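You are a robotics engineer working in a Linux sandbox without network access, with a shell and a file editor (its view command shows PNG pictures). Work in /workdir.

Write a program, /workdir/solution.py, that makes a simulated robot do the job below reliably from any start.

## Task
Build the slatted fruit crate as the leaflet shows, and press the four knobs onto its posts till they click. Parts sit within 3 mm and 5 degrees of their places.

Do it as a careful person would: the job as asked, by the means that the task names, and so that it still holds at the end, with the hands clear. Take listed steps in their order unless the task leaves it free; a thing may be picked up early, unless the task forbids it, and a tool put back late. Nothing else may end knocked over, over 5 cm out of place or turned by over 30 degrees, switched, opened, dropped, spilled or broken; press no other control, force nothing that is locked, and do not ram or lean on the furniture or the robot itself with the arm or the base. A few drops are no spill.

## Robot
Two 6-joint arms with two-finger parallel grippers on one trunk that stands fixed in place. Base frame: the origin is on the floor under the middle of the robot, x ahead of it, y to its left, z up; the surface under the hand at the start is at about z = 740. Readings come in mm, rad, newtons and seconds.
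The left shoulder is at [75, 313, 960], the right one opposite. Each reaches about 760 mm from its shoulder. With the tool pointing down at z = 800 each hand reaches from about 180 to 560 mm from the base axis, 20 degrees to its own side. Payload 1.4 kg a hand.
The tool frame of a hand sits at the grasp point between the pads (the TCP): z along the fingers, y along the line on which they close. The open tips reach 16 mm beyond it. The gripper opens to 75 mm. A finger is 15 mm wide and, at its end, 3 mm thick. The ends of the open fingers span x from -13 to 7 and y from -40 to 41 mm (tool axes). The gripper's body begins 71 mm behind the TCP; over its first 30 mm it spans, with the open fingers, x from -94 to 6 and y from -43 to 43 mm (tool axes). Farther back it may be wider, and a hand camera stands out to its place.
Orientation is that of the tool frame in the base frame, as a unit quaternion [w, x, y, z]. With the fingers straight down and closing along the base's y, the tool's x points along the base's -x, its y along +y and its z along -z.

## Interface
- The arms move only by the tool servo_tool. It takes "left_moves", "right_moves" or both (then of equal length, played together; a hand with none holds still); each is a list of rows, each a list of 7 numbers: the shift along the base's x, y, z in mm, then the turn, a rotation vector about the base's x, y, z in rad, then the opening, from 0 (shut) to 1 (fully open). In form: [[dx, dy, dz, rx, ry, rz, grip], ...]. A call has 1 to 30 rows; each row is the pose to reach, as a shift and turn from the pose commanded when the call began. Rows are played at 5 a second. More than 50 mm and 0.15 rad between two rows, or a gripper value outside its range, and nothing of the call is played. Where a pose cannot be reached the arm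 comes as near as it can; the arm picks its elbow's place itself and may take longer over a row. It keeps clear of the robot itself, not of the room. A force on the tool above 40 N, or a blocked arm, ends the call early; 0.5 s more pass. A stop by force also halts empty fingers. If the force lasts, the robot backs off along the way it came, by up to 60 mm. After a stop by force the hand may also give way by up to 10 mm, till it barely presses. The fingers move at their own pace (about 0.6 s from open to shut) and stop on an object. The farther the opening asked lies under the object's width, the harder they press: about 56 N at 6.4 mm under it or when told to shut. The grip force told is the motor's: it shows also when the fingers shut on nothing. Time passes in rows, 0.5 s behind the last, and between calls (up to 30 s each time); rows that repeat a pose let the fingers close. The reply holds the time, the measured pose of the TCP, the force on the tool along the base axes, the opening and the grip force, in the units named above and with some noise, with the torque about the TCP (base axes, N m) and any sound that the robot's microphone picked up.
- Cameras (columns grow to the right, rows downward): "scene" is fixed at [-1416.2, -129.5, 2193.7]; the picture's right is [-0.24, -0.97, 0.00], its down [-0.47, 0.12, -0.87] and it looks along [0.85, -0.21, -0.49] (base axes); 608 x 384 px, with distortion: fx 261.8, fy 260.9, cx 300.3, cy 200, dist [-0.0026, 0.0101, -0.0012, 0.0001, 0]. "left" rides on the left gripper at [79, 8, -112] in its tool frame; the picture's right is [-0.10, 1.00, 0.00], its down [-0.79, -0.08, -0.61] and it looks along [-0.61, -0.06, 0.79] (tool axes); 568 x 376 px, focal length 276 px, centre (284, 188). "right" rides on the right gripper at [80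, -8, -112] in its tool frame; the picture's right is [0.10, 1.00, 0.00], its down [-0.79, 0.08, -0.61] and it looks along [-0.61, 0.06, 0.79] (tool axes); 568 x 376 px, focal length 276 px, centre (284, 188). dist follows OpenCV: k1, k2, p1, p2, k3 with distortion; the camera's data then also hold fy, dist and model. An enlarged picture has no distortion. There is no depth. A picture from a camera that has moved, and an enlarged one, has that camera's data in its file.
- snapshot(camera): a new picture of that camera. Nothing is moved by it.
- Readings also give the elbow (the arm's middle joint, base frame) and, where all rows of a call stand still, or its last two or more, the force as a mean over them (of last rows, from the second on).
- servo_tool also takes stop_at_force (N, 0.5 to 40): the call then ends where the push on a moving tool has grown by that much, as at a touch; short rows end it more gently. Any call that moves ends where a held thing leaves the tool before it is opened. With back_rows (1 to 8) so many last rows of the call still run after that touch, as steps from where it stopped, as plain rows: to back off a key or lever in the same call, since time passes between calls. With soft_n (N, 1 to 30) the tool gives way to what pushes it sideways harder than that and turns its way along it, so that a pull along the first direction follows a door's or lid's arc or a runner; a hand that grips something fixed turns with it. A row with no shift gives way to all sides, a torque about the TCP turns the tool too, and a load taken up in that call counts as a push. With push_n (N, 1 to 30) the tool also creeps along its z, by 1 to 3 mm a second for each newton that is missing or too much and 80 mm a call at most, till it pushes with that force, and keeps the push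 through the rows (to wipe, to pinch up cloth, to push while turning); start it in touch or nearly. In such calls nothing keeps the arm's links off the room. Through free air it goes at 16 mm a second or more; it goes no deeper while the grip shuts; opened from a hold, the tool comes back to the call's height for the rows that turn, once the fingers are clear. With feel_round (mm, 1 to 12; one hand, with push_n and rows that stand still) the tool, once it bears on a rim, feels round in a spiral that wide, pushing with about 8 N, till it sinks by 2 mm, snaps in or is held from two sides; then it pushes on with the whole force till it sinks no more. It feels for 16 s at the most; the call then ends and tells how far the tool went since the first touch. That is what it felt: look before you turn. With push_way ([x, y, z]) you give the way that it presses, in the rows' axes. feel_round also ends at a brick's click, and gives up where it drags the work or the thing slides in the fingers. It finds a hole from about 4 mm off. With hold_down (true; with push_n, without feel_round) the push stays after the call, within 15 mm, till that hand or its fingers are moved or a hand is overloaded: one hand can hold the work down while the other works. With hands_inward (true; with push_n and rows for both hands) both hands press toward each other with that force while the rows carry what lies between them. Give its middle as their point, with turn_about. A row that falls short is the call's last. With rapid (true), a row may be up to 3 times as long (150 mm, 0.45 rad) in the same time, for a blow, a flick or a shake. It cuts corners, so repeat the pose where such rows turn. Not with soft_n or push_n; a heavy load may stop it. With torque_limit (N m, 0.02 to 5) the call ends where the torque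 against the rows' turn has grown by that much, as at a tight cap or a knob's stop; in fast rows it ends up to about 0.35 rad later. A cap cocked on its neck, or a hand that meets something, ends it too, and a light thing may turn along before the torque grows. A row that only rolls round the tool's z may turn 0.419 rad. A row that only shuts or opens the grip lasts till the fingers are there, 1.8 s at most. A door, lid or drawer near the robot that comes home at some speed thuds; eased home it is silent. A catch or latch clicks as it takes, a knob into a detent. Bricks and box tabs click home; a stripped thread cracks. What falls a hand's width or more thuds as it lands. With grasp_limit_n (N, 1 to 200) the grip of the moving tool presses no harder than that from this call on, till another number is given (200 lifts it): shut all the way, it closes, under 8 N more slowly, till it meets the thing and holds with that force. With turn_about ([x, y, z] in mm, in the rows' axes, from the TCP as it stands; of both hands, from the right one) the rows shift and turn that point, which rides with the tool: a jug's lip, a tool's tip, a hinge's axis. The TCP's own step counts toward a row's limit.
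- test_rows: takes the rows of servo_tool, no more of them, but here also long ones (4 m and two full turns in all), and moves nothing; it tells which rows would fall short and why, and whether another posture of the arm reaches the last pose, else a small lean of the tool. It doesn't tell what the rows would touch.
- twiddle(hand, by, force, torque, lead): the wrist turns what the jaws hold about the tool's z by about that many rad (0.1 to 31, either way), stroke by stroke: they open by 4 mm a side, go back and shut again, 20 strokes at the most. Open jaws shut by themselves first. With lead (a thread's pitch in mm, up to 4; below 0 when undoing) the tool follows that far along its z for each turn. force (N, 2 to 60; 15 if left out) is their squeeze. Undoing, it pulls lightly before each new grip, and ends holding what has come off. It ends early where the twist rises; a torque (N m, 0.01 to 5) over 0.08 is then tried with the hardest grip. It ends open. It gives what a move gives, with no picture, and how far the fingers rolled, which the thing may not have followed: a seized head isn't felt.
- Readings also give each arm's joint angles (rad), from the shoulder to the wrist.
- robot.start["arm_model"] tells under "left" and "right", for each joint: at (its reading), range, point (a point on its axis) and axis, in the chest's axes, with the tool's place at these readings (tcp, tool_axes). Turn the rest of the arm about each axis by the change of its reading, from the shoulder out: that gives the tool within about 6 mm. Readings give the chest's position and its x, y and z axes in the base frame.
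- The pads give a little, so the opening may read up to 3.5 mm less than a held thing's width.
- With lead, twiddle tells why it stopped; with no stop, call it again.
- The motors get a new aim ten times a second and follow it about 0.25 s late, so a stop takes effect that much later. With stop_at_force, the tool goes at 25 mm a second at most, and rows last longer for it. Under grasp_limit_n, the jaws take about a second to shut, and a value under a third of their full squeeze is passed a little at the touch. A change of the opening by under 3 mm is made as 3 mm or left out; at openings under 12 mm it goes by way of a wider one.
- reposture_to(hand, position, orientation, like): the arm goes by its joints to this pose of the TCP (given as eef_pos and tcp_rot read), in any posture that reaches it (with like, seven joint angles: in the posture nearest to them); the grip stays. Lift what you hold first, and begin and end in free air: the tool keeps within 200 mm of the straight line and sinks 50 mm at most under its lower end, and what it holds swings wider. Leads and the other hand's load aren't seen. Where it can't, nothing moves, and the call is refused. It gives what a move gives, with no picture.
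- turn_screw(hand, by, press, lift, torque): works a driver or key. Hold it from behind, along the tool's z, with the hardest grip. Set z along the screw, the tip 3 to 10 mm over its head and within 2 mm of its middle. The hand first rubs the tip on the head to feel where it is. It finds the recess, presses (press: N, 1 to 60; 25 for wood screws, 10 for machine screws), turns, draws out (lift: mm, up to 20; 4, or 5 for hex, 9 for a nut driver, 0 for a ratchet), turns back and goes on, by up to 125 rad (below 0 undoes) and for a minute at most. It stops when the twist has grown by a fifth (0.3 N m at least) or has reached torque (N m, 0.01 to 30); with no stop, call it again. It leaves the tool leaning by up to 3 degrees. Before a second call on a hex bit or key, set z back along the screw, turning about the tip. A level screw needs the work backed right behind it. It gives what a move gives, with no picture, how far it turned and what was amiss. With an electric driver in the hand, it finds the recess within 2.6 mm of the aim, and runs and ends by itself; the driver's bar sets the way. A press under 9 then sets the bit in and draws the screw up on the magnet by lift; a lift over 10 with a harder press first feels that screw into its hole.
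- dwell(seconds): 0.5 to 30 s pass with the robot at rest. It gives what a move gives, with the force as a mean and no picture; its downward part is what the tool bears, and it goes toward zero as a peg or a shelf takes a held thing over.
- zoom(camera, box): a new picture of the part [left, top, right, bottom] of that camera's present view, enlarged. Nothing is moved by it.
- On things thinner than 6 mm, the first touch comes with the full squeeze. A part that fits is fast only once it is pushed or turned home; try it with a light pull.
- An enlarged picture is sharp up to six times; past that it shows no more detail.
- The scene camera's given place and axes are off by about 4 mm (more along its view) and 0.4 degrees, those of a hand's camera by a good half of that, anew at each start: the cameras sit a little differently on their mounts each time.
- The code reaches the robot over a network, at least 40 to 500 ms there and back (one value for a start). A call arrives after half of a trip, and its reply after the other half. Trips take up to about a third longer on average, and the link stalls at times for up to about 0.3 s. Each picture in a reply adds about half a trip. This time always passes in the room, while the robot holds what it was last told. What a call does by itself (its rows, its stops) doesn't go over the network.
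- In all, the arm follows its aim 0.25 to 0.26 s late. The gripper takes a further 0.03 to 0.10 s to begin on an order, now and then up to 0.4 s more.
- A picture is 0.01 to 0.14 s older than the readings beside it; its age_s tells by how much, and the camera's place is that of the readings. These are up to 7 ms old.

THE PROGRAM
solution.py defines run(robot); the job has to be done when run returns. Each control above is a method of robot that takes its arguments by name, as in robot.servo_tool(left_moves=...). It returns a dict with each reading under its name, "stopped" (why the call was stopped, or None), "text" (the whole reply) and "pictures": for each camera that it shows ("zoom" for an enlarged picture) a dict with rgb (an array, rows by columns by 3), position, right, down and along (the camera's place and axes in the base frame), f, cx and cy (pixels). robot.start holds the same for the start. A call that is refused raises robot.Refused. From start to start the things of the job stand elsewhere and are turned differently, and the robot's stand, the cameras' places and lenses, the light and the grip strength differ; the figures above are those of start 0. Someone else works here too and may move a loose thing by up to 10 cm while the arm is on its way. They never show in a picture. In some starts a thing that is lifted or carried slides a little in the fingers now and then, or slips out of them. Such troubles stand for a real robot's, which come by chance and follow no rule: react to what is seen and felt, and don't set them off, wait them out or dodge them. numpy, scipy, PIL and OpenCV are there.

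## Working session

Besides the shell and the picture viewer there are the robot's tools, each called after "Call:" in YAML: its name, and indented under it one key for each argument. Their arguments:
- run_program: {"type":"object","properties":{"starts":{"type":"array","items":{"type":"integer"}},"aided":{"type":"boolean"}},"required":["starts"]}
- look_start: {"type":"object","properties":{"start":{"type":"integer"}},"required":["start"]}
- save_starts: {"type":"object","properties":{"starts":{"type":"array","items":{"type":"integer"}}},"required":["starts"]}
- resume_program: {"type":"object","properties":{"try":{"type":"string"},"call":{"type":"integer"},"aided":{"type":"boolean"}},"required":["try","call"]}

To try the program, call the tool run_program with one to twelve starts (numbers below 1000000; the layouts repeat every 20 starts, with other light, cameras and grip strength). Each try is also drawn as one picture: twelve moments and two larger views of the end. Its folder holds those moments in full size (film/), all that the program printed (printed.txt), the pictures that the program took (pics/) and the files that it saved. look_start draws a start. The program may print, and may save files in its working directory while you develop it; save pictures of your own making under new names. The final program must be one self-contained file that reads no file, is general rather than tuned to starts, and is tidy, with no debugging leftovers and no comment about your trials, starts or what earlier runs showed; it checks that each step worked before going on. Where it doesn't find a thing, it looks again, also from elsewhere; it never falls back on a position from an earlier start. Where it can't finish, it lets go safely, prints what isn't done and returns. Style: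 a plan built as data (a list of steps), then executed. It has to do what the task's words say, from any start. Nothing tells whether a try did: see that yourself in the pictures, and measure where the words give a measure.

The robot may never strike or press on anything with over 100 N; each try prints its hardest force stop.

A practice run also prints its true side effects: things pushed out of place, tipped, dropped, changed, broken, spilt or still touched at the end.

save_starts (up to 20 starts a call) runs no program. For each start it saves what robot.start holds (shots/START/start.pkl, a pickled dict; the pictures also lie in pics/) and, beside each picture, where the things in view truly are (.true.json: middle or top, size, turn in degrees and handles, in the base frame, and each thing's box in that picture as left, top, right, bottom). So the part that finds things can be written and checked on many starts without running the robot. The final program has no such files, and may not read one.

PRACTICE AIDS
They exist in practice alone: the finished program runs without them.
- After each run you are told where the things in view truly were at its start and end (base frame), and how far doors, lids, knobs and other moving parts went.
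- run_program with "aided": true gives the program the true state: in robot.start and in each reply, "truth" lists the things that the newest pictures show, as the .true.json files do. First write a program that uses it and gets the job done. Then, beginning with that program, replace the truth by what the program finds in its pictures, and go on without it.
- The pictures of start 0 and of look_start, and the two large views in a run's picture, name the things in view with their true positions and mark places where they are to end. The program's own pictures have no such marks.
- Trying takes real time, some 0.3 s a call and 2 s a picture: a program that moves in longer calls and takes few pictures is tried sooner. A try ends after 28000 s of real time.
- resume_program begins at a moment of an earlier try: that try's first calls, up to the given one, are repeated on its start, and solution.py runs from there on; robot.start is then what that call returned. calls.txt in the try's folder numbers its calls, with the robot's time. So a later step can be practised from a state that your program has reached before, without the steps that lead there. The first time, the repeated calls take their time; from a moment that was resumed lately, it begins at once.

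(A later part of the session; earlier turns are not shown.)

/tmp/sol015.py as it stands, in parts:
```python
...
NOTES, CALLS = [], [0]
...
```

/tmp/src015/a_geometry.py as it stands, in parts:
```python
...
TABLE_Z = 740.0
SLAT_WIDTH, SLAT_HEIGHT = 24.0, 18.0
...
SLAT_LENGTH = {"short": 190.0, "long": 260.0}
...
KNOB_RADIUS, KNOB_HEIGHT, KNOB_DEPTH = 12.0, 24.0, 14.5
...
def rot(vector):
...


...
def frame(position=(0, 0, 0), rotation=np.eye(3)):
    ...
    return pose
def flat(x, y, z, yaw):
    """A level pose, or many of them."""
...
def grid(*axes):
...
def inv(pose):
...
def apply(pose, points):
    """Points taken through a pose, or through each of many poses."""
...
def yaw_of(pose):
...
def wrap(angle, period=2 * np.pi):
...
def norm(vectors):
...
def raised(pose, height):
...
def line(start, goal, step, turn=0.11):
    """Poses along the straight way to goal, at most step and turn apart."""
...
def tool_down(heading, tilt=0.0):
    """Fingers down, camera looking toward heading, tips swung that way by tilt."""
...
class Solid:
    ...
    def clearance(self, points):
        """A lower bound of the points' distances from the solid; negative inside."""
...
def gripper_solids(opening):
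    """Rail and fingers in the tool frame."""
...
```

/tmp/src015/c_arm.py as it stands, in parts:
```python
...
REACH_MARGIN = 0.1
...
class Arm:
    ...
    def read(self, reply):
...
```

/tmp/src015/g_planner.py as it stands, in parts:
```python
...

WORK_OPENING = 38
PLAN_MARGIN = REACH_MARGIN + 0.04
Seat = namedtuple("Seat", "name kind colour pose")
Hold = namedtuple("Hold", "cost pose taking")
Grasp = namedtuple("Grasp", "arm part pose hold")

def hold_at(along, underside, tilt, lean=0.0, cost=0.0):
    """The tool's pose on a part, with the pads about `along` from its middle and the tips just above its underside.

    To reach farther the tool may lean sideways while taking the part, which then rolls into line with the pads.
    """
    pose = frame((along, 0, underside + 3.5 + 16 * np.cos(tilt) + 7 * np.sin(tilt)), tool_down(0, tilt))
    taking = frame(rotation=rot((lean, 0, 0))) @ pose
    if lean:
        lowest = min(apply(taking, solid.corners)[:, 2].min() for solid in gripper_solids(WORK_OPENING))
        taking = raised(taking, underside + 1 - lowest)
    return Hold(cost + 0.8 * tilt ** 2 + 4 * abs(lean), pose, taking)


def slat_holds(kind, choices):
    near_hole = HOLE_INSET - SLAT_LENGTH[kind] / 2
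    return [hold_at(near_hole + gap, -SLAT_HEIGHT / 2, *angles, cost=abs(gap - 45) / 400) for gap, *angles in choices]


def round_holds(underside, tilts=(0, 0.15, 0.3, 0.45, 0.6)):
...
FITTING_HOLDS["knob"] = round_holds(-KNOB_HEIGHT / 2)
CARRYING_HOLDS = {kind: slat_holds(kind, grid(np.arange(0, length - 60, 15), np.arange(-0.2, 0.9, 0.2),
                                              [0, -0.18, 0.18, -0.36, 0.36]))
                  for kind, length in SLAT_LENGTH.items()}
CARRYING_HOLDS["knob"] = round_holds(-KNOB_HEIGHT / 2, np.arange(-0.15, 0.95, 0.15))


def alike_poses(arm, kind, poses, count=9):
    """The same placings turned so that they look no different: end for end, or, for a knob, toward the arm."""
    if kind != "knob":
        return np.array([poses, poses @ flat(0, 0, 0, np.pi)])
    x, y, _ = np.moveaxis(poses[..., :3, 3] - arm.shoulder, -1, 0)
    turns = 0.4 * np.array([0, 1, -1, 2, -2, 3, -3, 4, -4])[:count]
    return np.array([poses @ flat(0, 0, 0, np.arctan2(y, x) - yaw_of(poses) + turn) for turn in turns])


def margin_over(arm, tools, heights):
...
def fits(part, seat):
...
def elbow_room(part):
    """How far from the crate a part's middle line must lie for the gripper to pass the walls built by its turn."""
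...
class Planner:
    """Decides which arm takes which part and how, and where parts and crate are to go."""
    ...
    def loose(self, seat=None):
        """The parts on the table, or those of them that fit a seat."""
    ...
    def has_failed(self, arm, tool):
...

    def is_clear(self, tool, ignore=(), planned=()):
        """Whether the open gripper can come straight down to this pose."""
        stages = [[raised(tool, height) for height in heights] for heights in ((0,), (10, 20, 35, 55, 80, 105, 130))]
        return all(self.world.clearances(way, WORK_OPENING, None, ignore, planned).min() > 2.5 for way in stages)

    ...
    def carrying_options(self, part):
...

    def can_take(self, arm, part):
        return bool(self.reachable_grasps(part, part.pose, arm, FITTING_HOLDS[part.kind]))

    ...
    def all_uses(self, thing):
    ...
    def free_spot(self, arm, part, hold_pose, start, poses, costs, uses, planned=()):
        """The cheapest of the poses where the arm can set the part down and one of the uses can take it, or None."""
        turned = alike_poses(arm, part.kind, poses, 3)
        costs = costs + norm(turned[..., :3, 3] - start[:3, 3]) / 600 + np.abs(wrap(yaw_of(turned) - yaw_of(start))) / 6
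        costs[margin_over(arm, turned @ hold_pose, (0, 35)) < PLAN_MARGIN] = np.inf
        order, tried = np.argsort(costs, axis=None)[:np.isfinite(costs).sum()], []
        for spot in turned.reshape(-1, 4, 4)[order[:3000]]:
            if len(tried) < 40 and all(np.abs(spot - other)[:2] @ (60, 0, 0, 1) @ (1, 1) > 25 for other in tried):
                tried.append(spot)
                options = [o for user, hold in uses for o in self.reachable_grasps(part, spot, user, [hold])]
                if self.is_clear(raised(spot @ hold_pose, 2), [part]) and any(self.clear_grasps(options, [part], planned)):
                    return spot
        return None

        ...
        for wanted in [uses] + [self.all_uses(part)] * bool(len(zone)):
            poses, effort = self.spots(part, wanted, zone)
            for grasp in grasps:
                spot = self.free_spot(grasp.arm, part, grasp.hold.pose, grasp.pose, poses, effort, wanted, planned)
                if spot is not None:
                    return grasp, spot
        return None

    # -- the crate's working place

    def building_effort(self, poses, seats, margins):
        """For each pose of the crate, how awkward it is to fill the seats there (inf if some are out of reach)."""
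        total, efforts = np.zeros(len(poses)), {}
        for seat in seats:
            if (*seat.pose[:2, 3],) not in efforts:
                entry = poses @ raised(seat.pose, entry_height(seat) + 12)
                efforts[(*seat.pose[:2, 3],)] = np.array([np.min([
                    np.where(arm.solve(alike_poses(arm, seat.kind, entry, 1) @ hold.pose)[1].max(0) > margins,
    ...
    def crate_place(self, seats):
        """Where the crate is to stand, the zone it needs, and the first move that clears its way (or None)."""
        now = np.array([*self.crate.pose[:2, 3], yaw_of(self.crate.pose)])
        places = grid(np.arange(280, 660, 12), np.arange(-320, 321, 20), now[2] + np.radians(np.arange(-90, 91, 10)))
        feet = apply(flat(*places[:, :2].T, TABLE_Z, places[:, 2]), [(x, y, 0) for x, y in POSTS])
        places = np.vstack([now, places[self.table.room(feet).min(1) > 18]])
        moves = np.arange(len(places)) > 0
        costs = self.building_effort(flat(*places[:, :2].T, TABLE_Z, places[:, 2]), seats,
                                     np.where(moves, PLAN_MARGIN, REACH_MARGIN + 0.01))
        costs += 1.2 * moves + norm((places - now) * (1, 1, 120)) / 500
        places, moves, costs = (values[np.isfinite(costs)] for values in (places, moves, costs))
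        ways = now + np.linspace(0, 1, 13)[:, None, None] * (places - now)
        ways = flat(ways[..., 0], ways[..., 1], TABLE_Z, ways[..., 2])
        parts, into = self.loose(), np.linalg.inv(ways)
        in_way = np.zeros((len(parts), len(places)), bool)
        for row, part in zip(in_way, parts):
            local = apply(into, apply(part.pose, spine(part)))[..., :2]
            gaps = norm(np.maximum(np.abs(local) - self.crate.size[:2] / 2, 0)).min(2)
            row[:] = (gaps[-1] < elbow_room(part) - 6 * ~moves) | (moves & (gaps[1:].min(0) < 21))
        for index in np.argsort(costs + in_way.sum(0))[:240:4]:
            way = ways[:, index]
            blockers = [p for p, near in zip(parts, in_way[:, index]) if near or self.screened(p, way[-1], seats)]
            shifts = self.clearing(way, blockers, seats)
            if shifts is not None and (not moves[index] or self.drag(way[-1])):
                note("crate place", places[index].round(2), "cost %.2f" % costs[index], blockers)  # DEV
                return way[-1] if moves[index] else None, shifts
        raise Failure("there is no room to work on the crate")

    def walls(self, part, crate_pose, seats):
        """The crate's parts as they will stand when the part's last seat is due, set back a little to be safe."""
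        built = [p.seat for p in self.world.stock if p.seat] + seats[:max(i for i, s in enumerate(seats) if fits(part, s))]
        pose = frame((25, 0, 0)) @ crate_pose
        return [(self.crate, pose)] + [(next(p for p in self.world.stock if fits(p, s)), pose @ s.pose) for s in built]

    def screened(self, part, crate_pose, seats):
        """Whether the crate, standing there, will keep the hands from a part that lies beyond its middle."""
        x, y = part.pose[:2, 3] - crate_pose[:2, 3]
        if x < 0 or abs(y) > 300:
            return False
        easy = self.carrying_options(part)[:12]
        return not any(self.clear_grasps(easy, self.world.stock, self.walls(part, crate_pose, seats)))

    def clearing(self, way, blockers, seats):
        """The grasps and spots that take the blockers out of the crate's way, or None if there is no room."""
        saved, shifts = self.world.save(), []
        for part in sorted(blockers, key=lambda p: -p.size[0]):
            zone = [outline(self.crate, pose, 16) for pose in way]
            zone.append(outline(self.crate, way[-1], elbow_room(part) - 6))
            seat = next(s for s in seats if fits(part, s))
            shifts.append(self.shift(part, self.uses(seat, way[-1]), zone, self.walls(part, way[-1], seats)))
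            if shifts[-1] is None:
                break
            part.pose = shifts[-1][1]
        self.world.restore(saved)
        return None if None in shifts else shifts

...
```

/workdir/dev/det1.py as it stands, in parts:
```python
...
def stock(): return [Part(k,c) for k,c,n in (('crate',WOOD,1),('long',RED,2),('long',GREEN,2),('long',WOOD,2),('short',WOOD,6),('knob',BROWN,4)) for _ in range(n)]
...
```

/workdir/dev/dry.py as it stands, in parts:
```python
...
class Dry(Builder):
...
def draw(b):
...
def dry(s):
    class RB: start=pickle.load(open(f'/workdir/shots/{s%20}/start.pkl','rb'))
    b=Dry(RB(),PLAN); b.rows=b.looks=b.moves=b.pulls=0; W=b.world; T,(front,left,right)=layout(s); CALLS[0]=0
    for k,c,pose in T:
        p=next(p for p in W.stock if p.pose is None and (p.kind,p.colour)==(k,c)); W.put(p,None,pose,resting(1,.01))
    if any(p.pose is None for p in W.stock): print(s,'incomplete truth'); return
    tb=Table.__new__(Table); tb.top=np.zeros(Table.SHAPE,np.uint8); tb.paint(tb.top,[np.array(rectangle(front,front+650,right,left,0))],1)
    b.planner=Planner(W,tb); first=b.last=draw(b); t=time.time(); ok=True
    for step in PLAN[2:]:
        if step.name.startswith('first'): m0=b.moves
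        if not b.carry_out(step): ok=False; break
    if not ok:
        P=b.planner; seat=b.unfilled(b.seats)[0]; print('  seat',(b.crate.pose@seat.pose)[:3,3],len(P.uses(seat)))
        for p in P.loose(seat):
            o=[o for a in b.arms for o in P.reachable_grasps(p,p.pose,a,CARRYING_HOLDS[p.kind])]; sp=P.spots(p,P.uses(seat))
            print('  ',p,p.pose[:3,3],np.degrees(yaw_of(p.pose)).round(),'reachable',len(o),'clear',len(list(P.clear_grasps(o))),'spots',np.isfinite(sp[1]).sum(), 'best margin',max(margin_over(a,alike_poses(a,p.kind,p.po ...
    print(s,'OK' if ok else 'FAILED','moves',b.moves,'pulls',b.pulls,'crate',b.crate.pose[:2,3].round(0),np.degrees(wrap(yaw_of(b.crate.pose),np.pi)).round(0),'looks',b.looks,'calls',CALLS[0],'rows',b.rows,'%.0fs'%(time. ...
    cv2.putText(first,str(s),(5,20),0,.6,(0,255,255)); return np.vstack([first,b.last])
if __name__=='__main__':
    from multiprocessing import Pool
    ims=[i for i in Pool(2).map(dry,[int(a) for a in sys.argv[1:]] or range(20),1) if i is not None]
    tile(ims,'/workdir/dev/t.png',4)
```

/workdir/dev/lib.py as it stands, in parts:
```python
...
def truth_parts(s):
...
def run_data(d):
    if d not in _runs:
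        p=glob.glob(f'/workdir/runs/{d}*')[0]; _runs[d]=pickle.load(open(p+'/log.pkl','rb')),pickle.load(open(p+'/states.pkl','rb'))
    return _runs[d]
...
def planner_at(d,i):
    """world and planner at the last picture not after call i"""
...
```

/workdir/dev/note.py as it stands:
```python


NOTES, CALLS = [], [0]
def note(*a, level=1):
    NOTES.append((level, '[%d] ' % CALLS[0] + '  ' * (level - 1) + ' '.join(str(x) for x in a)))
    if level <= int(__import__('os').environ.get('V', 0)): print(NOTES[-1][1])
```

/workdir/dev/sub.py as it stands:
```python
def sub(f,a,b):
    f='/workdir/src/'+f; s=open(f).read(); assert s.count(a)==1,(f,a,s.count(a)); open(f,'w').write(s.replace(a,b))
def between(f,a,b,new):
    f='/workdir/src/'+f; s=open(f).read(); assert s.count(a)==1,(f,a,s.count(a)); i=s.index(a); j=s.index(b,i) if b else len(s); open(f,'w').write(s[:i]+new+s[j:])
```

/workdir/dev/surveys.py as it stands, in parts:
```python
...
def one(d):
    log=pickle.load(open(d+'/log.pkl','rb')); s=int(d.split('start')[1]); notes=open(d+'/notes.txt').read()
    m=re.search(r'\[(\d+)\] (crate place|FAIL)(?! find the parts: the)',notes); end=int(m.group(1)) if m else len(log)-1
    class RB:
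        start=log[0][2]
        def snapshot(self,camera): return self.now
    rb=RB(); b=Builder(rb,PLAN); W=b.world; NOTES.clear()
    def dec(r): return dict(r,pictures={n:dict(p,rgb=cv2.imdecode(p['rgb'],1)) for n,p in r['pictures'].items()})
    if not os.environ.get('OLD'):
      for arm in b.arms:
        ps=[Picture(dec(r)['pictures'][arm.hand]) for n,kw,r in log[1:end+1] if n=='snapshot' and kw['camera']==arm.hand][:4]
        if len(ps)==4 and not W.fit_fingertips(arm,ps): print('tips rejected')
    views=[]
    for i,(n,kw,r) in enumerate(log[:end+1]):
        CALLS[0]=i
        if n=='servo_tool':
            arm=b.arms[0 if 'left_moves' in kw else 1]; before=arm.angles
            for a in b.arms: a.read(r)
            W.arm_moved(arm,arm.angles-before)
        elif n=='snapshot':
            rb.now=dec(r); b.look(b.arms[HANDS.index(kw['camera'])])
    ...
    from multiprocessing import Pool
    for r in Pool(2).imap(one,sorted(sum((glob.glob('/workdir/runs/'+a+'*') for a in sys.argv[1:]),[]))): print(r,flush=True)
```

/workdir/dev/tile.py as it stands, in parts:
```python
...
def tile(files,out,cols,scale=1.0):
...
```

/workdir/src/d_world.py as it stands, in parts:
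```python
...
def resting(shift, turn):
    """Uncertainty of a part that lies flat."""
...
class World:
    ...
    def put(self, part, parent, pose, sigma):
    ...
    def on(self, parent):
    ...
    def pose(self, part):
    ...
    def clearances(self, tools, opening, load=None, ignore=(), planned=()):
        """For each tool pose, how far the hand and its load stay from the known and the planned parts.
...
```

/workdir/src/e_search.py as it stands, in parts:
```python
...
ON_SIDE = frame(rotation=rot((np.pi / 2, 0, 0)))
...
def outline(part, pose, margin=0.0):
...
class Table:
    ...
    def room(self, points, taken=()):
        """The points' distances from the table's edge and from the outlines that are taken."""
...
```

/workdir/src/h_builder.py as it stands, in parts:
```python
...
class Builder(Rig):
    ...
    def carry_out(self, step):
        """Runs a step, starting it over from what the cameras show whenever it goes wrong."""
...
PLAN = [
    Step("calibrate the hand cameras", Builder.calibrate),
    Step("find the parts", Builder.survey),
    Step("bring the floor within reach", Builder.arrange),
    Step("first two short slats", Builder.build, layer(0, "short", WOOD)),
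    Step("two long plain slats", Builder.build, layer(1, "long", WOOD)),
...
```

View /workdir/dev/layouts.png

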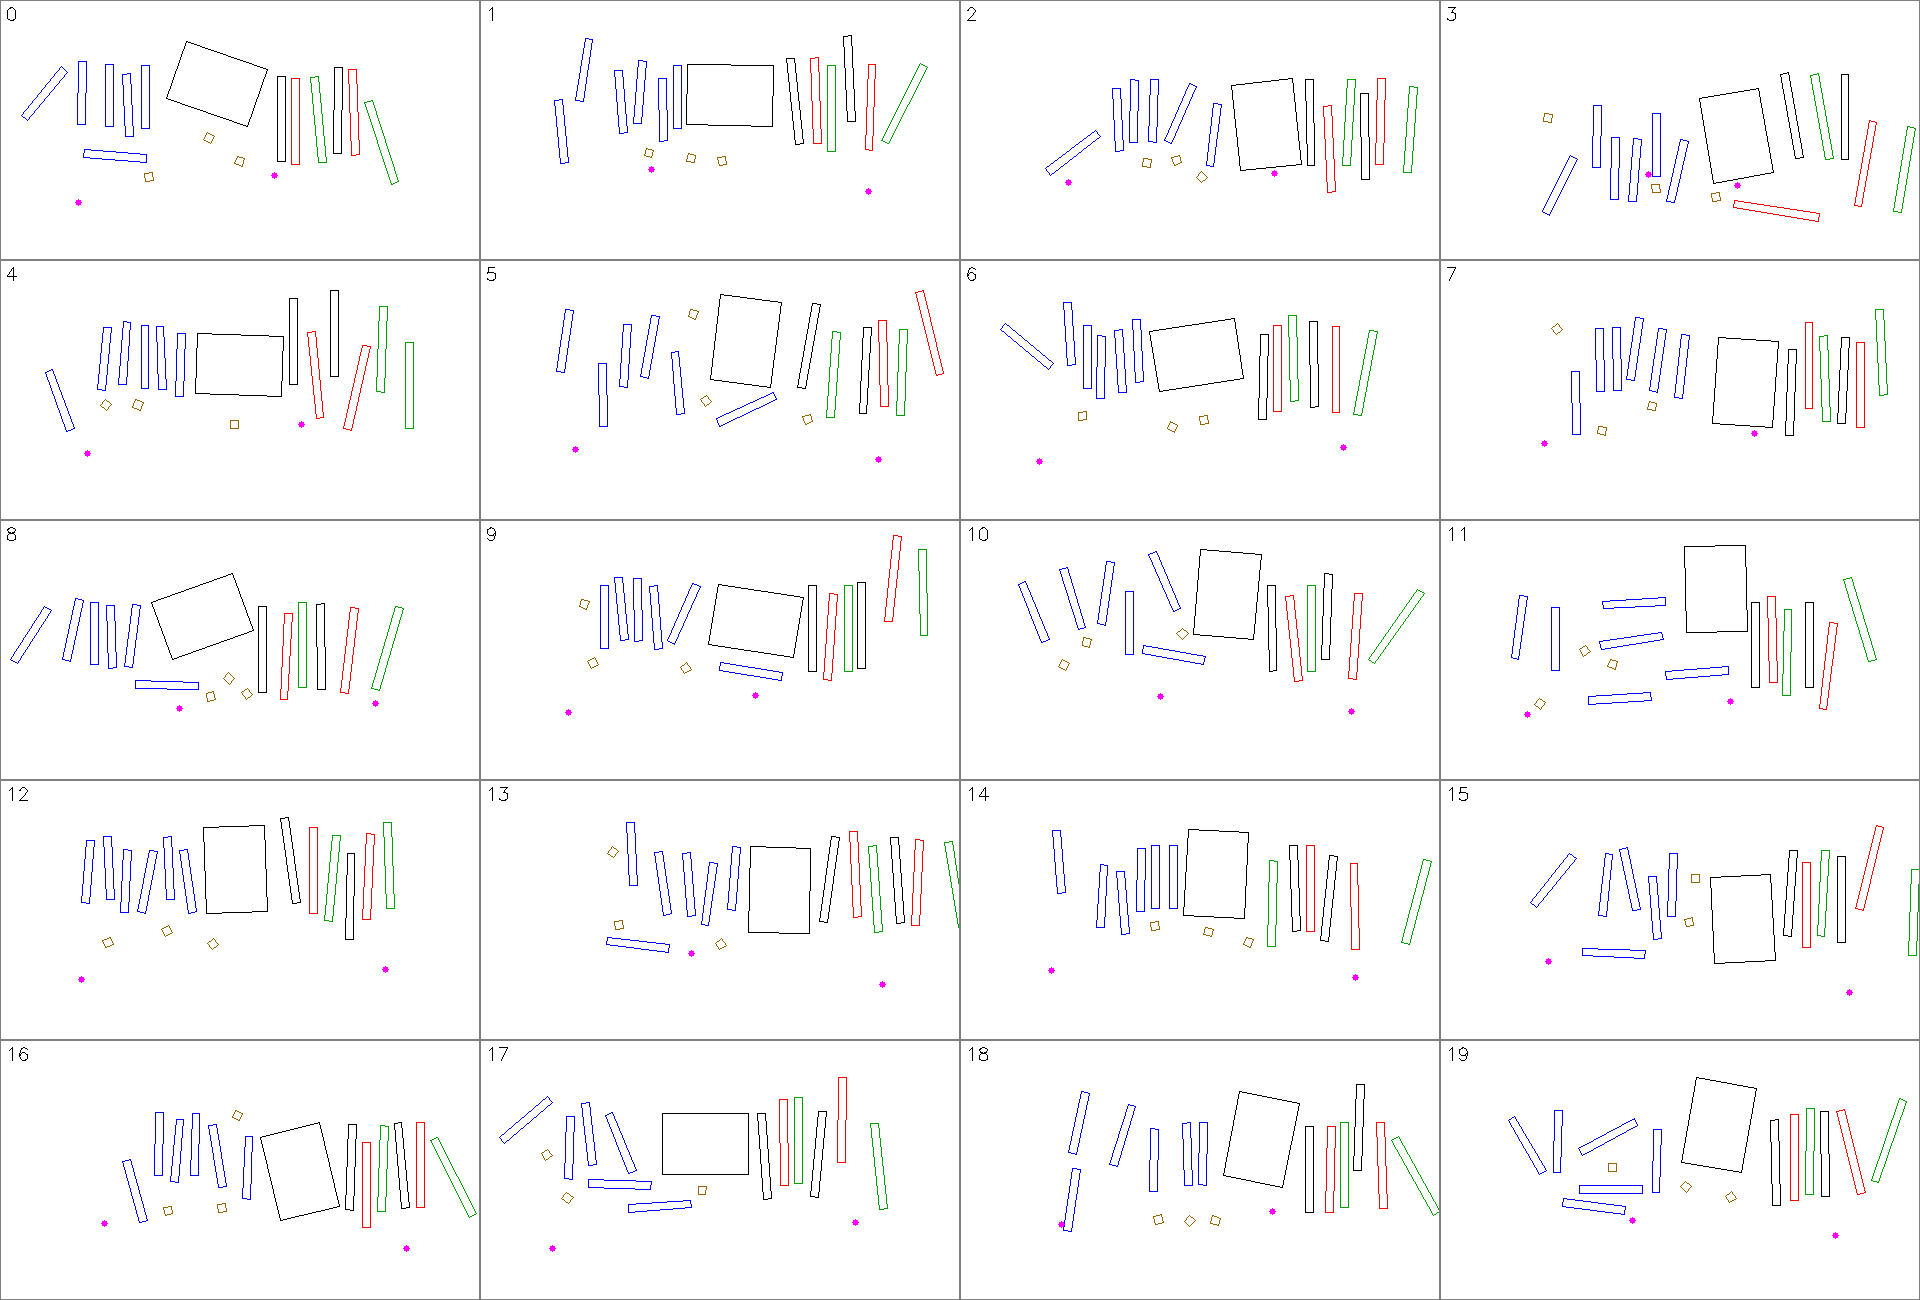

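```bash
cd /workdir && export OMP_NUM_THREADS=1 OPENBLAS_NUM_THREADS=1 && cat > dev/dry2.py <<'E'
"""kinematic dry run from the state that real runs had estimated after their survey (or RUN:call)"""
src=open('/workdir/dev/dry.py').read(); exec(src[:src.index("if __name__")])
import re,os
def dry2(name):
    d,_,call=name.partition(':'); p=glob.glob(f'/workdir/runs/{d}*')[0]
    if not call:
        m=re.search(r'\[(\d+)\] (crate place|FAIL bring)',open(p+'/notes.txt').read())
        if not m: return
        call=m.group(1)
    W0,P0=planner_at(d,int(call)); log,_=run_data(d)
    class RB: start=log[0][2]
    b=Dry(RB(),PLAN); b.rows=b.looks=b.moves=b.pulls=0; W=b.world; CALLS[0]=0
    if len(W0.parts)<17: print(name,'incomplete'); return
    for p,q in zip(W.stock,W0.stock):
        W.put(p,W.stock[0] if q.parent is W0.stock[0] else None,q.pose,resting(1,.01)); p.seat=q.seat
    for a,a0 in zip(W.arms,W0.arms):
        a.errors=a0.errors.copy()
    b.planner=Planner(W,P0.table); first=b.last=draw(b); t=time.time(); ok=True
    for step in PLAN[2:]:
        if not b.carry_out(step): ok=False; b.last=draw(b); break
    print(name,'OK' if ok else 'FAILED','moves',b.moves,'pulls',b.pulls,'crate',b.crate.pose[:2,3].round(0),np.degrees(wrap(yaw_of(b.crate.pose),np.pi)).round(0),'looks',b.looks,'calls',CALLS[0],'%.0fs'%(time.time()-t),flush=True)
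    cv2.putText(first,name,(5,20),0,.6,(0,255,255)); return np.vstack([first,b.last])
if __name__=='__main__':
    from multiprocessing import Pool
    names=sum(([a] if ':' in a else [os.path.basename(p) for p in sorted(glob.glob('/workdir/runs/'+a+'*'))] for a in sys.argv[1:]),[])
    ims=[i for i in Pool(2).map(dry2,names,1) if i is not None]
    tile(ims,'/workdir/dev/t.png',4)
E
python3 - <<'E'
exec(open('dev/sub.py').read())
sub('g_planner.py','np.arange(-0.15, 0.95, 0.15))','np.arange(-0.15, 0.9, 0.1))')
E
V=0 python3 dev/dry2.py 015_start203 015_start205 015_start204 015_start206
```

```text
015_start205 incomplete
bring the floor within reach: the arm does not get to the short plain slat
015_start204 FAILED moves 1 pulls 0 crate [535.  -0.] 87.0 looks 6 calls 8 1s
015_start203 incomplete
```

```bash
cd /workdir && export OMP_NUM_THREADS=1 OPENBLAS_NUM_THREADS=1 && python3 - <<'E'
s=open('dev/dry2.py').read()
s=s.replace("""    W0,P0=planner_at(d,int(call)); log,_=run_data(d)
""","""    log,states=run_data(d); full=[k for k in states if k>=int(call) and all(p['pose'] is not None for p in states[k]['parts'])]
    if not full: print(name,'incomplete'); return
    W0,P0=planner_at(d,min(full))
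""").replace("""    for a,a0 in zip(W.arms,W0.arms):
        a.errors=a0.errors.copy()
""","")
open('dev/dry2.py','w').write(s)
E
V=0 python3 dev/dry2.py 015_start203 015_start205 015_start204 015_start206
```

```text
015_start205 incomplete
015_start204 OK moves 2 pulls 1 crate [436.  20.] 77.0 looks 144 calls 227 10s
four knobs: no part for this step can be brought within reach
015_start203 FAILED moves 2 pulls 1 crate [ 436. -160.] -10.0 looks 136 calls 206 10s
```

View /workdir/dev/t.png

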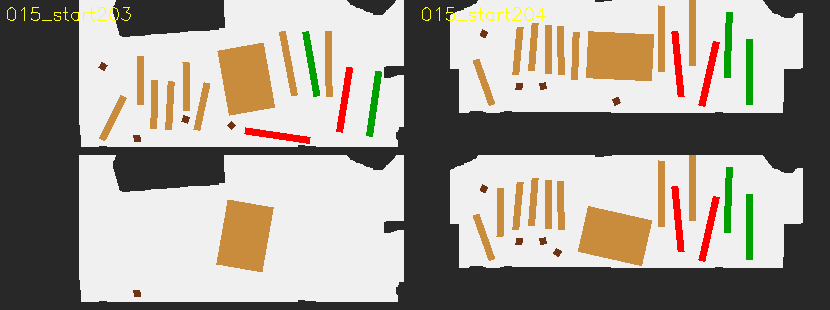

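```bash
cd /workdir && export OMP_NUM_THREADS=1 OPENBLAS_NUM_THREADS=1 && cat > /tmp/a.py <<'E'
exec(open('/workdir/dev/lib.py').read()); exec(open('/workdir/dev/note.py').read())
W,P=planner_at('015_start203',60)
for p in W.stock:
    if p.kind=='knob':
        print(p.pose[:3,3], len(P.carrying_options(p)))
        for a in W.arms:
            m=margin_over(a,alike_poses(a,p.kind,p.pose)[:,None]@np.array([h.taking for h in CARRYING_HOLDS[p.kind]]),(0,35))
            if m.max()>-0.1: print(a.hand, a.shoulder, a.bar_corner); print(m)
log,states=run_data('015_start205')
for k in sorted(states)[-10:]: print(k,[ (p['kind'],p['colour']) for p in states[k]['parts'] if p['pose'] is None])
print(truth_parts(3))
E
python3 /tmp/a.py | cut -c1-200 | head -90; tail -5 runs/015_start205/printed.txt
```

```text
[282.82  77.44 752.03] 141
left [ 59.8 300.  919.2] [148.8 429.  806.2]
[[ 0.45  0.39  0.33  0.27  0.21  0.14  0.07  0.01 -0.05 -0.1  -0.14]
 [ 0.43  0.36  0.28  0.21  0.13  0.05 -0.03 -0.11 -0.19 -0.26 -0.31]
 [ 0.49  0.45  0.42  0.38  0.33  0.29  0.24  0.2   0.17  0.14  0.12]
 [ 0.42  0.34  0.27  0.18  0.1   0.02 -0.06 -0.15 -0.23 -0.31 -0.37]
 [ 0.4   0.4   0.4   0.4   0.4   0.4   0.4   0.4   0.4   0.4   0.4 ]
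 [ 0.43  0.36  0.28  0.21  0.13  0.05 -0.03 -0.11 -0.18 -0.25 -0.3 ]
 [ 0.3   0.3   0.3   0.31  0.31  0.32  0.32  0.33  0.33  0.34  0.35]
 [ 0.45  0.4   0.34  0.28  0.22  0.15  0.08  0.02 -0.04 -0.09 -0.12]
 [ 0.21  0.22  0.22  0.23  0.23  0.24  0.25  0.26  0.19  0.1   0.  ]]
right [  59.8 -300.   919.2] [148.8 429.  806.2]
[[ 0.15  0.25  0.32  0.33  0.28  0.23  0.18  0.12  0.08  0.04  0.01]
 [ 0.18  0.26  0.33  0.39  0.43  0.4   0.38  0.35  0.33  0.31  0.3 ]
 [ 0.18  0.26  0.31  0.24  0.17  0.1   0.03 -0.05 -0.11 -0.17 -0.22]
 [ 0.24  0.3   0.34  0.34  0.34  0.35  0.35  0.35  0.36  0.37  0.37]
 [ 0.24  0.3   0.27  0.19  0.11  0.03 -0.05 -0.13 -0.22 -0.29 -0.35]
 [ 0.24  0.24  0.25  0.25  0.26  0.27  0.27  0.28  0.3   0.31  0.32]
 [ 0.32  0.35  0.27  0.19  0.11  0.03 -0.06 -0.14 -0.22 -0.3  -0.36]
 [ 0.18  0.18  0.18  0.19  0.2   0.21  0.22  0.23  0.25  0.19  0.11]
 [ 0.39  0.37  0.3   0.23  0.16  0.08  0.01 -0.07 -0.14 -0.2  -0.25]]
[ 257.42 -106.29  752.03] 89
left [ 59.8 300.  919.2] [148.8 429.  806.2]
[[-0.07  0.2   0.26  0.21  0.17  0.11  0.06  0.01 -0.04 -0.08 -0.1 ]
 [ 0.08  0.21  0.19  0.12  0.06 -0.01 -0.08 -0.16 -0.23 -0.3  -0.35]
 [ 0.08  0.21  0.25  0.25  0.25  0.25  0.25  0.24  0.22  0.2   0.2 ]
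 [ 0.19  0.22  0.15  0.07 -0.   -0.08 -0.16 -0.24 -0.32 -0.4  -0.48]
 [ 0.15  0.15  0.15  0.15  0.16  0.16  0.16  0.17  0.18  0.18  0.19]
 [ 0.28  0.21  0.14  0.06 -0.01 -0.09 -0.17 -0.25 -0.33 -0.41 -0.48]
 [ 0.06  0.06  0.06  0.07  0.07  0.08  0.09  0.1   0.12  0.13  0.14]
 [ 0.29  0.23  0.16  0.09  0.02 -0.06 -0.14 -0.22 -0.3  -0.38 -0.45]
 [-0.   -0.    0.    0.01  0.02  0.03  0.04  0.06  0.07  0.09  0.11]]
right [  59.8 -300.   919.2] [148.8 429.  806.2]
[[ 0.31  0.25  0.2   0.14  0.07  0.   -0.07 -0.14 -0.21 -0.27 -0.32]
 [ 0.34  0.31  0.27  0.23  0.18  0.14  0.09  0.04 -0.   -0.04 -0.06]
 [ 0.29  0.22  0.15  0.08  0.   -0.07 -0.15 -0.23 -0.31 -0.4  -0.48]
 [ 0.24  0.24  0.24  0.24  0.24  0.24  0.24  0.24  0.24  0.24  0.24]
 [ 0.28  0.21  0.14  0.06 -0.01 -0.09 -0.17 -0.25 -0.33 -0.41 -0.48]
 [ 0.13  0.13  0.14  0.14  0.14  0.15  0.15  0.16  0.17  0.18  0.18]
 [ 0.29  0.22  0.15  0.08  0.01 -0.07 -0.14 -0.22 -0.31 -0.39 -0.47]
 [ 0.05  0.05  0.05  0.06  0.06  0.07  0.08  0.1   0.11  0.06 -0.05]
 [ 0.31  0.26  0.2   0.14  0.08  0.02 -0.05 -0.12 -0.19 -0.25 -0.29]]
[492.77 407.75 752.01] 98
left [ 59.8 300.  919.2] [148.8 429.  806.2]
[[0.07 0.22 0.3  0.37 0.42 0.47 0.52 0.57 0.61 0.64 0.68]
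 [0.13 0.24 0.31 0.37 0.42 0.47 0.51 0.55 0.59 0.63 0.66]
 [0.13 0.24 0.31 0.37 0.42 0.47 0.51 0.55 0.59 0.63 0.66]
 [0.21 0.27 0.33 0.37 0.41 0.45 0.48 0.51 0.54 0.57 0.59]
 [0.21 0.27 0.33 0.37 0.41 0.45 0.48 0.51 0.54 0.57 0.59]
 [0.3  0.33 0.35 0.38 0.4  0.42 0.43 0.45 0.46 0.47 0.47]
 [0.3  0.33 0.35 0.38 0.4  0.42 0.43 0.45 0.46 0.47 0.47]
 [0.38 0.38 0.38 0.38 0.38 0.38 0.37 0.32 0.26 0.2  0.12]
 [0.38 0.38 0.38 0.38 0.38 0.38 0.37 0.32 0.26 0.2  0.12]]
[206.93 271.81 752.03] 0
left [ 59.8 300.  919.2] [148.8 429.  806.2]
[[ 0.06  0.01 -0.03 -0.07 -0.11 -0.15 -0.21 -0.27 -0.33 -0.41 -1.47]
 [ 0.06  0.01 -0.03 -0.07 -0.11 -0.15 -0.21 -0.27 -0.33 -0.41 -0.48]
 [ 0.07  0.03 -0.02 -0.06 -0.11 -0.15 -0.21 -0.27 -0.33 -0.41 -0.48]
 [ 0.07  0.03 -0.02 -0.06 -0.11 -0.15 -0.21 -0.27 -0.33 -0.41 -0.48]
 [ 0.05  0.04  0.01 -0.03 -0.08 -0.14 -0.2  -0.26 -0.33 -0.41 -0.48]
 [ 0.04  0.04  0.02 -0.03 -0.08 -0.14 -0.2  -0.26 -0.33 -0.41 -0.48]
 [-0.05 -0.05 -0.05 -0.05 -0.06 -0.06 -0.09 -0.14 -0.18 -0.22 -0.24]
 [-0.06 -0.06 -0.06 -0.06 -0.06 -0.06 -0.08 -0.13 -0.17 -0.2  -0.33]
 [-0.16 -0.16 -0.15 -0.15 -0.15 -0.15 -0.15 -0.14 -0.14 -0.2  -0.33]]
20 [('short', 1), ('short', 1), ('short', 1), ('short', 1), ('knob', 2)]
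22 [('short', 1), ('short', 1)]
24 [('short', 1), ('short', 1), ('knob', 2)]
26 [('short', 1)]
28 [('short', 1)]
30 [('short', 1)]
32 [('short', 1)]
34 [('short', 1)]
36 [('short', 1)]
38 [('short', 1)]
[('crate', 1, array([[   0.98,   -0.17,    0.  ,  437.  ],
       [   0.17,    0.98,    0.  , -171.  ],
       [   0.  ,    0.  ,    1.  ,  740.  ],
       [   0.  ,    0.  ,    0.  ,    1.  ]])), ('short', 1, array([[  0.97,   0.22,   0.  , 329.  ],
       [ -0.22,   0.97,   0.  ,   8.  ],
       [  0.  ,   0.  ,   1.  , 749.  ],
       [  0.  ,   0.  ,   0.  ,   1.  ]])), ('short', 1, array([[  1.,  -0.,   0., 410.],
       [  0.,   1.,   0.,  71.],
       [  0.,   0.,   1., 749.],
       [  0.,   0.,   0.,   1.]])), ('long', 1, array([[  -1.,    0.,    0.,  494.],
       [  -0.,   -1.,    0., -500.],
       [   0.,    0.,    1.,  749.],
       [   0.,    0.,    0.,    1.]])), ('long', 1, array([[   0.98,   -0.17,    0.  ,  498.  ],
       [   0.17,    0.98,    0.  , -339.  ],
       [   0.  ,    0.  ,    1.  ,  749.  ],
       [   0.  ,    0.  ,    0.  ,    1.  ]])), ('short', 1, array([[  1.  ,   0.07,   0.  , 333.  ],
[48] FAIL bring the floor within reach: there is no room to work on the crate
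[50] FAIL bring the floor within reach: there is no room to work on the crate
[52] FAIL bring the floor within reach: there is no room to work on the crate
Not done: bring the floor within reach; first two short slats; two long plain slats; second two short slats; two long red slats; last two short slats; two long green slats; four knobs; take the hands away
calls 55 cpu 257 sim 339
```

```bash
cd /workdir && grep -h "seated" runs/01[345]*/notes.txt | python3 -c "
import sys,re,numpy as np
rows=[]
for l in sys.stdin:
    v=[float(x) for x in re.findall(r'-?\d+\.?\d*',l)]; rows.append((('knob' in l),v))
for k in (0,1):
    a=np.array([v for kk,v in rows if kk==k and len(v)==9]); print(k,len(a)); print('z',np.percentile(a[:,3],[0,2,10,50,90,98,100])); print('share',np.percentile(a[:,8],[0,2,5,10,50,90])); print('len',np.percentile(a[:,7],[0,2,10,50]))
    print(a[(a[:,8]<0.7)|(abs(a[:,3])>3)])
"; grep -h "lost at" -B6 runs/01[345]*/notes.txt | grep "take\|lost\|set down\|entered"
```

```text
0 133
z [-4.4   -1.3   -0.7    0.6    1.9    4.384  7.   ]
share [0.63   0.6592 0.696  0.762  0.96   1.    ]
len [155.82   166.1844 182.636  289.49  ]
[[ 2.0100e+02  6.0000e-01  1.0000e-01  6.0000e-01  4.0000e-01  2.0000e-01
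  -1.0000e-01  2.5189e+02  6.9000e-01]
 [ 2.3500e+02 -7.0000e-01  4.0000e-01 -2.0000e-01 -1.0000e-01 -1.0000e-01
   0.0000e+00  3.0291e+02  6.7000e-01]
 [ 2.1700e+02 -3.0000e-01 -1.0000e-01 -1.0000e+00 -1.0000e-01 -1.0000e-01
   0.0000e+00  2.2082e+02  6.4000e-01]
 [ 1.3700e+02  3.0000e-01 -2.0000e-01  5.6000e+00 -9.0000e-01  1.0000e-01
  -2.0000e-01  3.2640e+02  7.5000e-01]
 [ 1.3900e+02  3.0000e-01  0.0000e+00  6.5000e+00 -1.6000e+00  1.0000e-01
  -2.0000e-01  3.3454e+02  7.4000e-01]
 [ 1.4100e+02  3.0000e-01  1.0000e-01  7.0000e+00 -1.8000e+00  1.0000e-01
  -2.0000e-01  3.4034e+02  7.1000e-01]
 [ 2.2400e+02  7.0000e-01  4.0000e-01  3.1000e+00  1.2000e+00  4.0000e-01
  -1.0000e-01  2.9051e+02  1.0000e+00]
 [ 3.2300e+02  9.0000e-01  1.0000e-01  7.0000e-01  4.0000e-01  5.0000e-01
  -0.0000e+00  2.6535e+02  6.7000e-01]
 [ 2.2900e+02 -1.0000e-01  7.0000e-01 -2.0000e-01 -3.0000e-01 -0.0000e+00
  -2.0000e-01  2.8492e+02  6.3000e-01]
 [ 1.5300e+02  1.0000e-01 -4.0000e-01  3.7000e+00 -8.0000e-01 -1.0000e-01
  -2.0000e-01  3.0788e+02  8.7000e-01]
 [ 2.6900e+02  1.0000e-01 -2.0000e-01  4.0000e-01 -5.0000e-01 -1.0000e-01
  -1.0000e-01  2.6067e+02  6.9000e-01]
 [ 3.2400e+02 -3.0000e-01  2.0000e-01  2.0000e-01  4.0000e-01  0.0000e+00
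  -1.0000e-01  2.4593e+02  6.4000e-01]
 [ 5.3600e+02 -2.0000e-01  0.0000e+00 -4.4000e+00 -2.0000e-01  4.0000e-01
   0.0000e+00  3.9247e+02  9.6000e-01]]
1 36
z [-0.9  -0.9  -0.65 -0.1   0.5   0.63  0.7 ]
share [0.86   0.867  0.8925 0.94   0.98   1.    ]
len [59.66  61.977 69.47  85.63 ]
[]
[202] lost at [514. 239. 884.]
[297] lost at [352. 379. 907.]
[347] take right long red slat [ 503. -231.  749.] hold [-55.   0.  12.] 0.45
[356] lost at [ 502. -232.  778.]
[264] take right long red slat [ 476. -349.  749.] hold [-73.   0.  10.] 0.0
[272] lost at [ 476. -349.  779.]
[509] lost at [ 425. -656.  847.]
```

```bash
cd /workdir && export OMP_NUM_THREADS=1 OPENBLAS_NUM_THREADS=1 && cp -r src /tmp/src016 && python3 - <<'E'
exec(open('dev/sub.py').read())
G='g_planner.py'
sub(G,'''WORK_OPENING = 38
PLAN_MARGIN''','''WORK_OPENING, PUSH_OPENING = 38, 6
STEEPEST_LEAN = 0.9
PLAN_MARGIN''')
sub(G,'''    pose = frame((along, 0, underside + 3.5 + 16 * np.cos(tilt) + 7 * np.sin(tilt)), tool_down(0, tilt))
    taking = frame(rotation=rot((lean, 0, 0))) @ pose
    if lean:
        lowest = min(apply(taking, solid.corners)[:, 2].min() for solid in gripper_solids(WORK_OPENING))
        taking = raised(taking, underside + 1 - lowest)
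''','''    pose = frame((along, 0, 0), tool_down(0, tilt))
    pose = taking = raised(pose, underside + 3.5 - lowest(gripper_solids(WORK_OPENING), pose))
    if lean:
        taking = frame(rotation=rot((lean, 0, 0))) @ pose
        taking = raised(taking, underside + 1 - lowest(gripper_solids(WORK_OPENING), taking))
''')
sub(G,'''def hold_at(along''','''def lowest(solids, pose):
    return min(apply(pose, solid.corners)[:, 2].min() for solid in solids)


def hold_at(along''')
sub(G,'''    return [hold_at(near_hole + gap, -SLAT_HEIGHT / 2, *angles, cost=abs(gap - 45) / 400) for gap, *angles in choices]
''','''    return [hold_at(near_hole + gap, -SLAT_HEIGHT / 2, *angles,
                    cost=abs(gap - 45) / 400 + 0.5 * (not 0 < gap < -2 * near_hole)) for gap, *angles in choices]
''')
between(G,'CARRYING_HOLDS = {kind','def alike_poses','''CARRYING_HOLDS = {kind: slat_holds(kind, grid(np.linspace(-5, length - 25, 14), np.arange(-0.4, 0.9, 0.2),
                                              [0, -0.18, 0.18, -0.36, 0.36]))
                  for kind, length in SLAT_LENGTH.items()}
CARRYING_HOLDS["knob"] = round_holds(-KNOB_HEIGHT / 2, np.arange(-0.45, 0.9, 0.1))
SIDE_HOLDS = {kind: [Hold(hold.cost, *[inv(ON_SIDE) @ hold.pose] * 2)
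                     for hold in CARRYING_HOLDS[kind] if hold.taking is hold.pose] for kind in SLAT_LENGTH}


def on_side(poses):
    return np.any(poses[..., 2, 1] > 0.7)


def lies_flat(part):
    return part.pose[2, 2] > 0.995 and part.pose[2, 3] < TABLE_Z + part.size[2] / 2 + 4


def width_held(part, hold_pose):
    return round(part.size[np.abs(hold_pose[:3, 1]).argmax()])


def release_pose(part, hold_pose):
    """How a part is let go of on its spot: as it will lie or, if held by its faces, tipped so that it falls flat."""
    lean = np.arctan2(hold_pose[1, 2], -hold_pose[2, 2])
    if abs(lean) < STEEPEST_LEAN:
        return np.eye(4)
    pose = frame(rotation=rot((np.sign(lean) * STEEPEST_LEAN - lean, 0, 0)))
    fingers = gripper_solids(width_held(part, hold_pose) + 12)
    return raised(pose, -part.size[2] / 2 - min(lowest(part.solids, pose), lowest(fingers, pose @ hold_pose)))


def pushing_pose(part, heading, tilt):
    """The tool's pose just behind a part's end, in a level frame on the table beneath the part's middle."""
    fingers, pose = gripper_solids(PUSH_OPENING), frame(rotation=tool_down(heading, tilt))
    pose = raised(pose, 4 - lowest(fingers, pose))
    points = apply(pose, np.vstack([solid.points for solid in fingers]))
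    return frame((-part.size[0] / 2 - 8 - points[points[:, 2] < KNOB_HEIGHT, 0].max(), 0, 0)) @ pose


''')
sub(G,'''        return np.array([poses, poses @ flat(0, 0, 0, np.pi)])
''','''        return np.array([poses, poses @ np.diag([-1, 1, -1, 1] if on_side(poses) else [-1, -1, 1, 1])])
''')
between(G,'    def is_clear(self','    def can_take(','''    def is_clear(self, tool, opening=WORK_OPENING, ignore=(), planned=()):
        """Whether the open gripper can come straight down to this pose."""
        stages = [[raised(tool, height) for height in heights] for heights in ((0,), (10, 20, 35, 55, 80, 105, 130))]
        return all(self.world.clearances(way, opening, None, ignore, planned).min() > 2.5 for way in stages)

    @staticmethod
    def reachable_grasps(part, pose, arm, holds, margin=REACH_MARGIN):
        poses = alike_poses(arm, part.kind, pose)
        margins = margin_over(arm, poses[:, None] @ np.array([hold.taking for hold in holds]), (0, 35))
        costs = 0.01 * np.arange(len(poses))[:, None] + [hold.cost for hold in holds]
        costs += np.maximum(0, 0.2 - margins) + 40 * np.maximum(0, REACH_MARGIN - margins)
        return [(costs[i, k], Grasp(arm, part, poses[i], holds[k])) for i, k in np.argwhere(margins > margin)]

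    def clear_grasps(self, options, ignore=(), planned=()):
        for _, grasp in sorted(options, key=lambda option: option[0]):
            tool, opening = grasp.pose @ grasp.hold.taking, width_held(grasp.part, grasp.hold.pose) + 14
            if not self.has_failed(grasp.arm, tool) and self.is_clear(tool, opening, ignore, planned):
                yield grasp

    def carrying_options(self, part, pose=None):
        pose = self.world.pose(part) if pose is None else pose
        holds = (SIDE_HOLDS if on_side(pose) else CARRYING_HOLDS)[part.kind]
        options = [option for arm in self.arms for option in self.reachable_grasps(part, pose, arm, holds, 0.04)]
        return sorted(options, key=lambda option: option[0])

''')
sub(G,'''        turned = alike_poses(arm, part.kind, poses, 3)
''','''        turned, opening = alike_poses(arm, part.kind, poses, 3), width_held(part, hold_pose) + 14
        hold_pose = release_pose(part, hold_pose) @ hold_pose
''')
sub(G,'''                if self.is_clear(raised(spot @ hold_pose, 2), [part]) and any(self.clear_grasps(options, [part], planned)):
''','''                if (self.is_clear(raised(spot @ hold_pose, 2), opening, [part])
                        and any(self.clear_grasps(options, [part], planned))):
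''')
sub(G,'''    # -- the crate's working place
''','''    def unblocking(self, part):
        """A grasp and a spot that take away a neighbour which keeps the fingers from a part, or None."""
        def gap(other):
            return part.solids[0].clearance(apply(inv(part.pose) @ other.pose, other.cloud)).min()

        near = sorted((p for p in self.loose() if p is not part and gap(p) < 70), key=gap)
        options = self.carrying_options(part)
        if not any(self.clear_grasps(options, near)):
            return None
        for other in [p for p in near if any(self.clear_grasps(options, [p]))] + near:
            zone = [outline(part, part.pose, 70), outline(self.crate, self.crate.pose, elbow_room(other) - 8)]
            if shift := self.shift(other, self.all_uses(other), zone):
                return shift
        return None

    def nudge(self, part):
        """An arm, its first pose and a shift that push a part to where the fingers can get at it, or None."""
        others = [outline(p, p.pose) for p in self.world.on(None) if p is not part]
        turns = np.arange(0, 2 * np.pi, np.pi / 6 if part.kind == "knob" else np.pi)
        for distance, turn in itertools.product((30, 60, 100), turns):
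            level = flat(*part.pose[:2, 3], TABLE_Z, yaw_of(part.pose) + turn)
            shift = frame(distance * level[:3, 0])
            ahead = apply(level, grid(part.size[0] / 2 + np.arange(0, distance + 1, 5), [0], [0]))
            if self.table.room(ahead, others).min() < 6 or not any(
                    self.clear_grasps(self.carrying_options(part, shift @ part.pose), [part])):
                continue
            for tilt, heading, arm in itertools.product((0.3, 0, 0.55, -0.3), (0, np.pi), self.arms):
                tool = level @ pushing_pose(part, heading, tilt)
                way = np.array([tool] + line(tool, shift @ tool, 20))
                if (margin_over(arm, way, (0, 35)).min() > REACH_MARGIN and not self.has_failed(arm, tool)
                        and all(self.is_clear(pose, PUSH_OPENING, [part]) for pose in way)):
                    return arm, tool, shift
        return None

    # -- the crate's working place
''')
sub(G,'''        for index in np.argsort(costs + in_way.sum(0))[:240:4]:
            way = ways[:, index]
            blockers = [p for p, near in zip(parts, in_way[:, index]) if near or self.screened(p, way[-1], seats)]
''','''        for farsighted, index in itertools.product((True, False), np.argsort(costs + in_way.sum(0))[:240:4]):
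            way = ways[:, index]
            blockers = [part for part, near in zip(parts, in_way[:, index])
                        if near or (farsighted and self.screened(part, way[-1], seats))]
''')
between(G,'    def walls(self','    def clearing(','''    def walls(self, part, crate_pose, seats):
        """The crate's parts as they will stand when the part is due, a little nearer and a little farther to be safe."""
        due = [i for i, seat in enumerate(seats) if fits(part, seat)]
        nearer = [p for p in self.loose(seats[due[0]])
                  if norm((p.pose - crate_pose)[:3, 3]) < norm((part.pose - crate_pose)[:3, 3]) + 30]
        built = [p.seat for p in self.world.stock if p.seat] + seats[:due[min(len(nearer), len(due) - 1)]]
        pieces = [(self.crate, np.eye(4))] + [(next(p for p in self.world.stock if fits(p, s)), s.pose) for s in built]
        return [(piece, frame((x, 0, 0)) @ crate_pose @ pose) for piece, pose in pieces for x in (-8, 25)]

    def screened(self, part, crate_pose, seats):
        """Whether the crate, standing there, will keep the hands from a part."""
        if norm((part.pose - crate_pose)[:2, 3]) > 350:
            return False
        easy = self.carrying_options(part)[:20]
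        return not any(self.clear_grasps(easy, self.world.stock, self.walls(part, crate_pose, seats)))

''')
E
grep -n "is_clear(" src/*.py
```

```text
src/g_planner.py:129:    def is_clear(self, tool, opening=WORK_OPENING, ignore=(), planned=()):
src/g_planner.py:145:            if not self.has_failed(grasp.arm, tool) and self.is_clear(tool, opening, ignore, planned):
src/g_planner.py:210:                if (self.is_clear(raised(spot @ hold_pose, 2), opening, [part])
src/g_planner.py:256:                        and all(self.is_clear(pose, PUSH_OPENING, [part]) for pose in way)):
src/g_planner.py:353:                     if not self.has_failed(option[1], way[0] @ option[2]) and self.is_clear(way[0] @ option[2])), None)
```

```bash
cd /workdir && export OMP_NUM_THREADS=1 OPENBLAS_NUM_THREADS=1 && grep -h "heard" runs/015*/notes.txt | sed 's/^\[[0-9]*\] *//' | sort | uniq -c | sort -rn | head; grep -A14 "entered" runs/015_start200/notes.txt | tail -34
```

```text
     28 stopped: None ['heard: snap']
[506] seated knob [-0.4 -0.2 -0.5] [ 0.  -0.1  0. ] [65.57  0.96]
[506] take left knob [345. 535. 752.] hold [-1.  0.  9.] 0.3
[510]   look l [ 0.7 -1.2 -0.2] k100
[512]   look l [-0.4  0.   0.3] k100
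[514]   look l [-0.4 -0.6  0.5] k100
[514]   at knob [-1.6  2.2 -0.5] [ 0.1 -0.4  0.1]
[518]   look l [-0. -0.  0.] 
--
[528] entered [  0.2   0.4 -10.4] [ 4.8 -3.8  0.5] None
[529]   press [ 0.6 -0.3  1.7] [-2.7  2.2 -1.3]
[530]   press [0.8 0.1 0.2] [ 5.2 -4.4  1.4]
[531]   press [ 0.3 -0.5 -0.9] [-5.4  5.5  0. ]
[532]   press [ 0.5 -1.  -1.5] [ 3.4 -2.7  7.9]
[533] stopped: None ['heard: snap']
[533]   press [ 0.3 -0.1 -2.7] [0.9 0.5 5.7]
[533] pressed True [0.9 0.5 5.7] [-2.1  1.3 -5.6]
[537]   look l [-0.7  0.   1.2] l99 s100 k96
[537] seated knob [-0.2 -0.3  0.5] [-0.   0.1  0. ] [94.94  0.96]
[537] take left knob [312. 276. 752.] hold [1. 0. 8.] 0.0
[541]   look l [-0.7 -0.1  0.7] c95 l93 l100 s96 k100 k100
[543]   look l [-0.3  0.2  0.5] c91 l88 l100 k100
[545]   look l [-0.2  0.4 -0.1] c93 l88 l98 k100
[547]   look l [-0.  -0.2  0.4] c95 l100 k100
--
[560] entered [ 0.8  1.  -8. ] [ 0.  -1.   0.2] None
[561]   press [ 0.1 -0.3  4. ] [ 0.9 -1.7  1.6]
[562]   press [ 0.2 -0.3  1. ] [ 1.3 -1.   0.1]
[563]   press [ 0.2 -0.4 -1. ] [-0.5 -1.4  2.6]
[564]   press [ 0.1 -0.5 -1.5] [ 4.  -3.7  6.6]
[565] stopped: None ['heard: snap']
[565]   press [ 0.5 -0.4 -3.1] [ 2.5 -4.3 12.1]
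[565] pressed True [ 2.5 -4.3 12.1] [-1.   1.5 -2.9]
[569]   look l [ 0.1 -0.8 -1.6] c84 l100 l93 l100 l98 l98 s38 s80 k100
[569] seated knob [ 0.2  0.1 -0.9] [ 0.4 -0.1 -0. ] [73.6  1. ]
```

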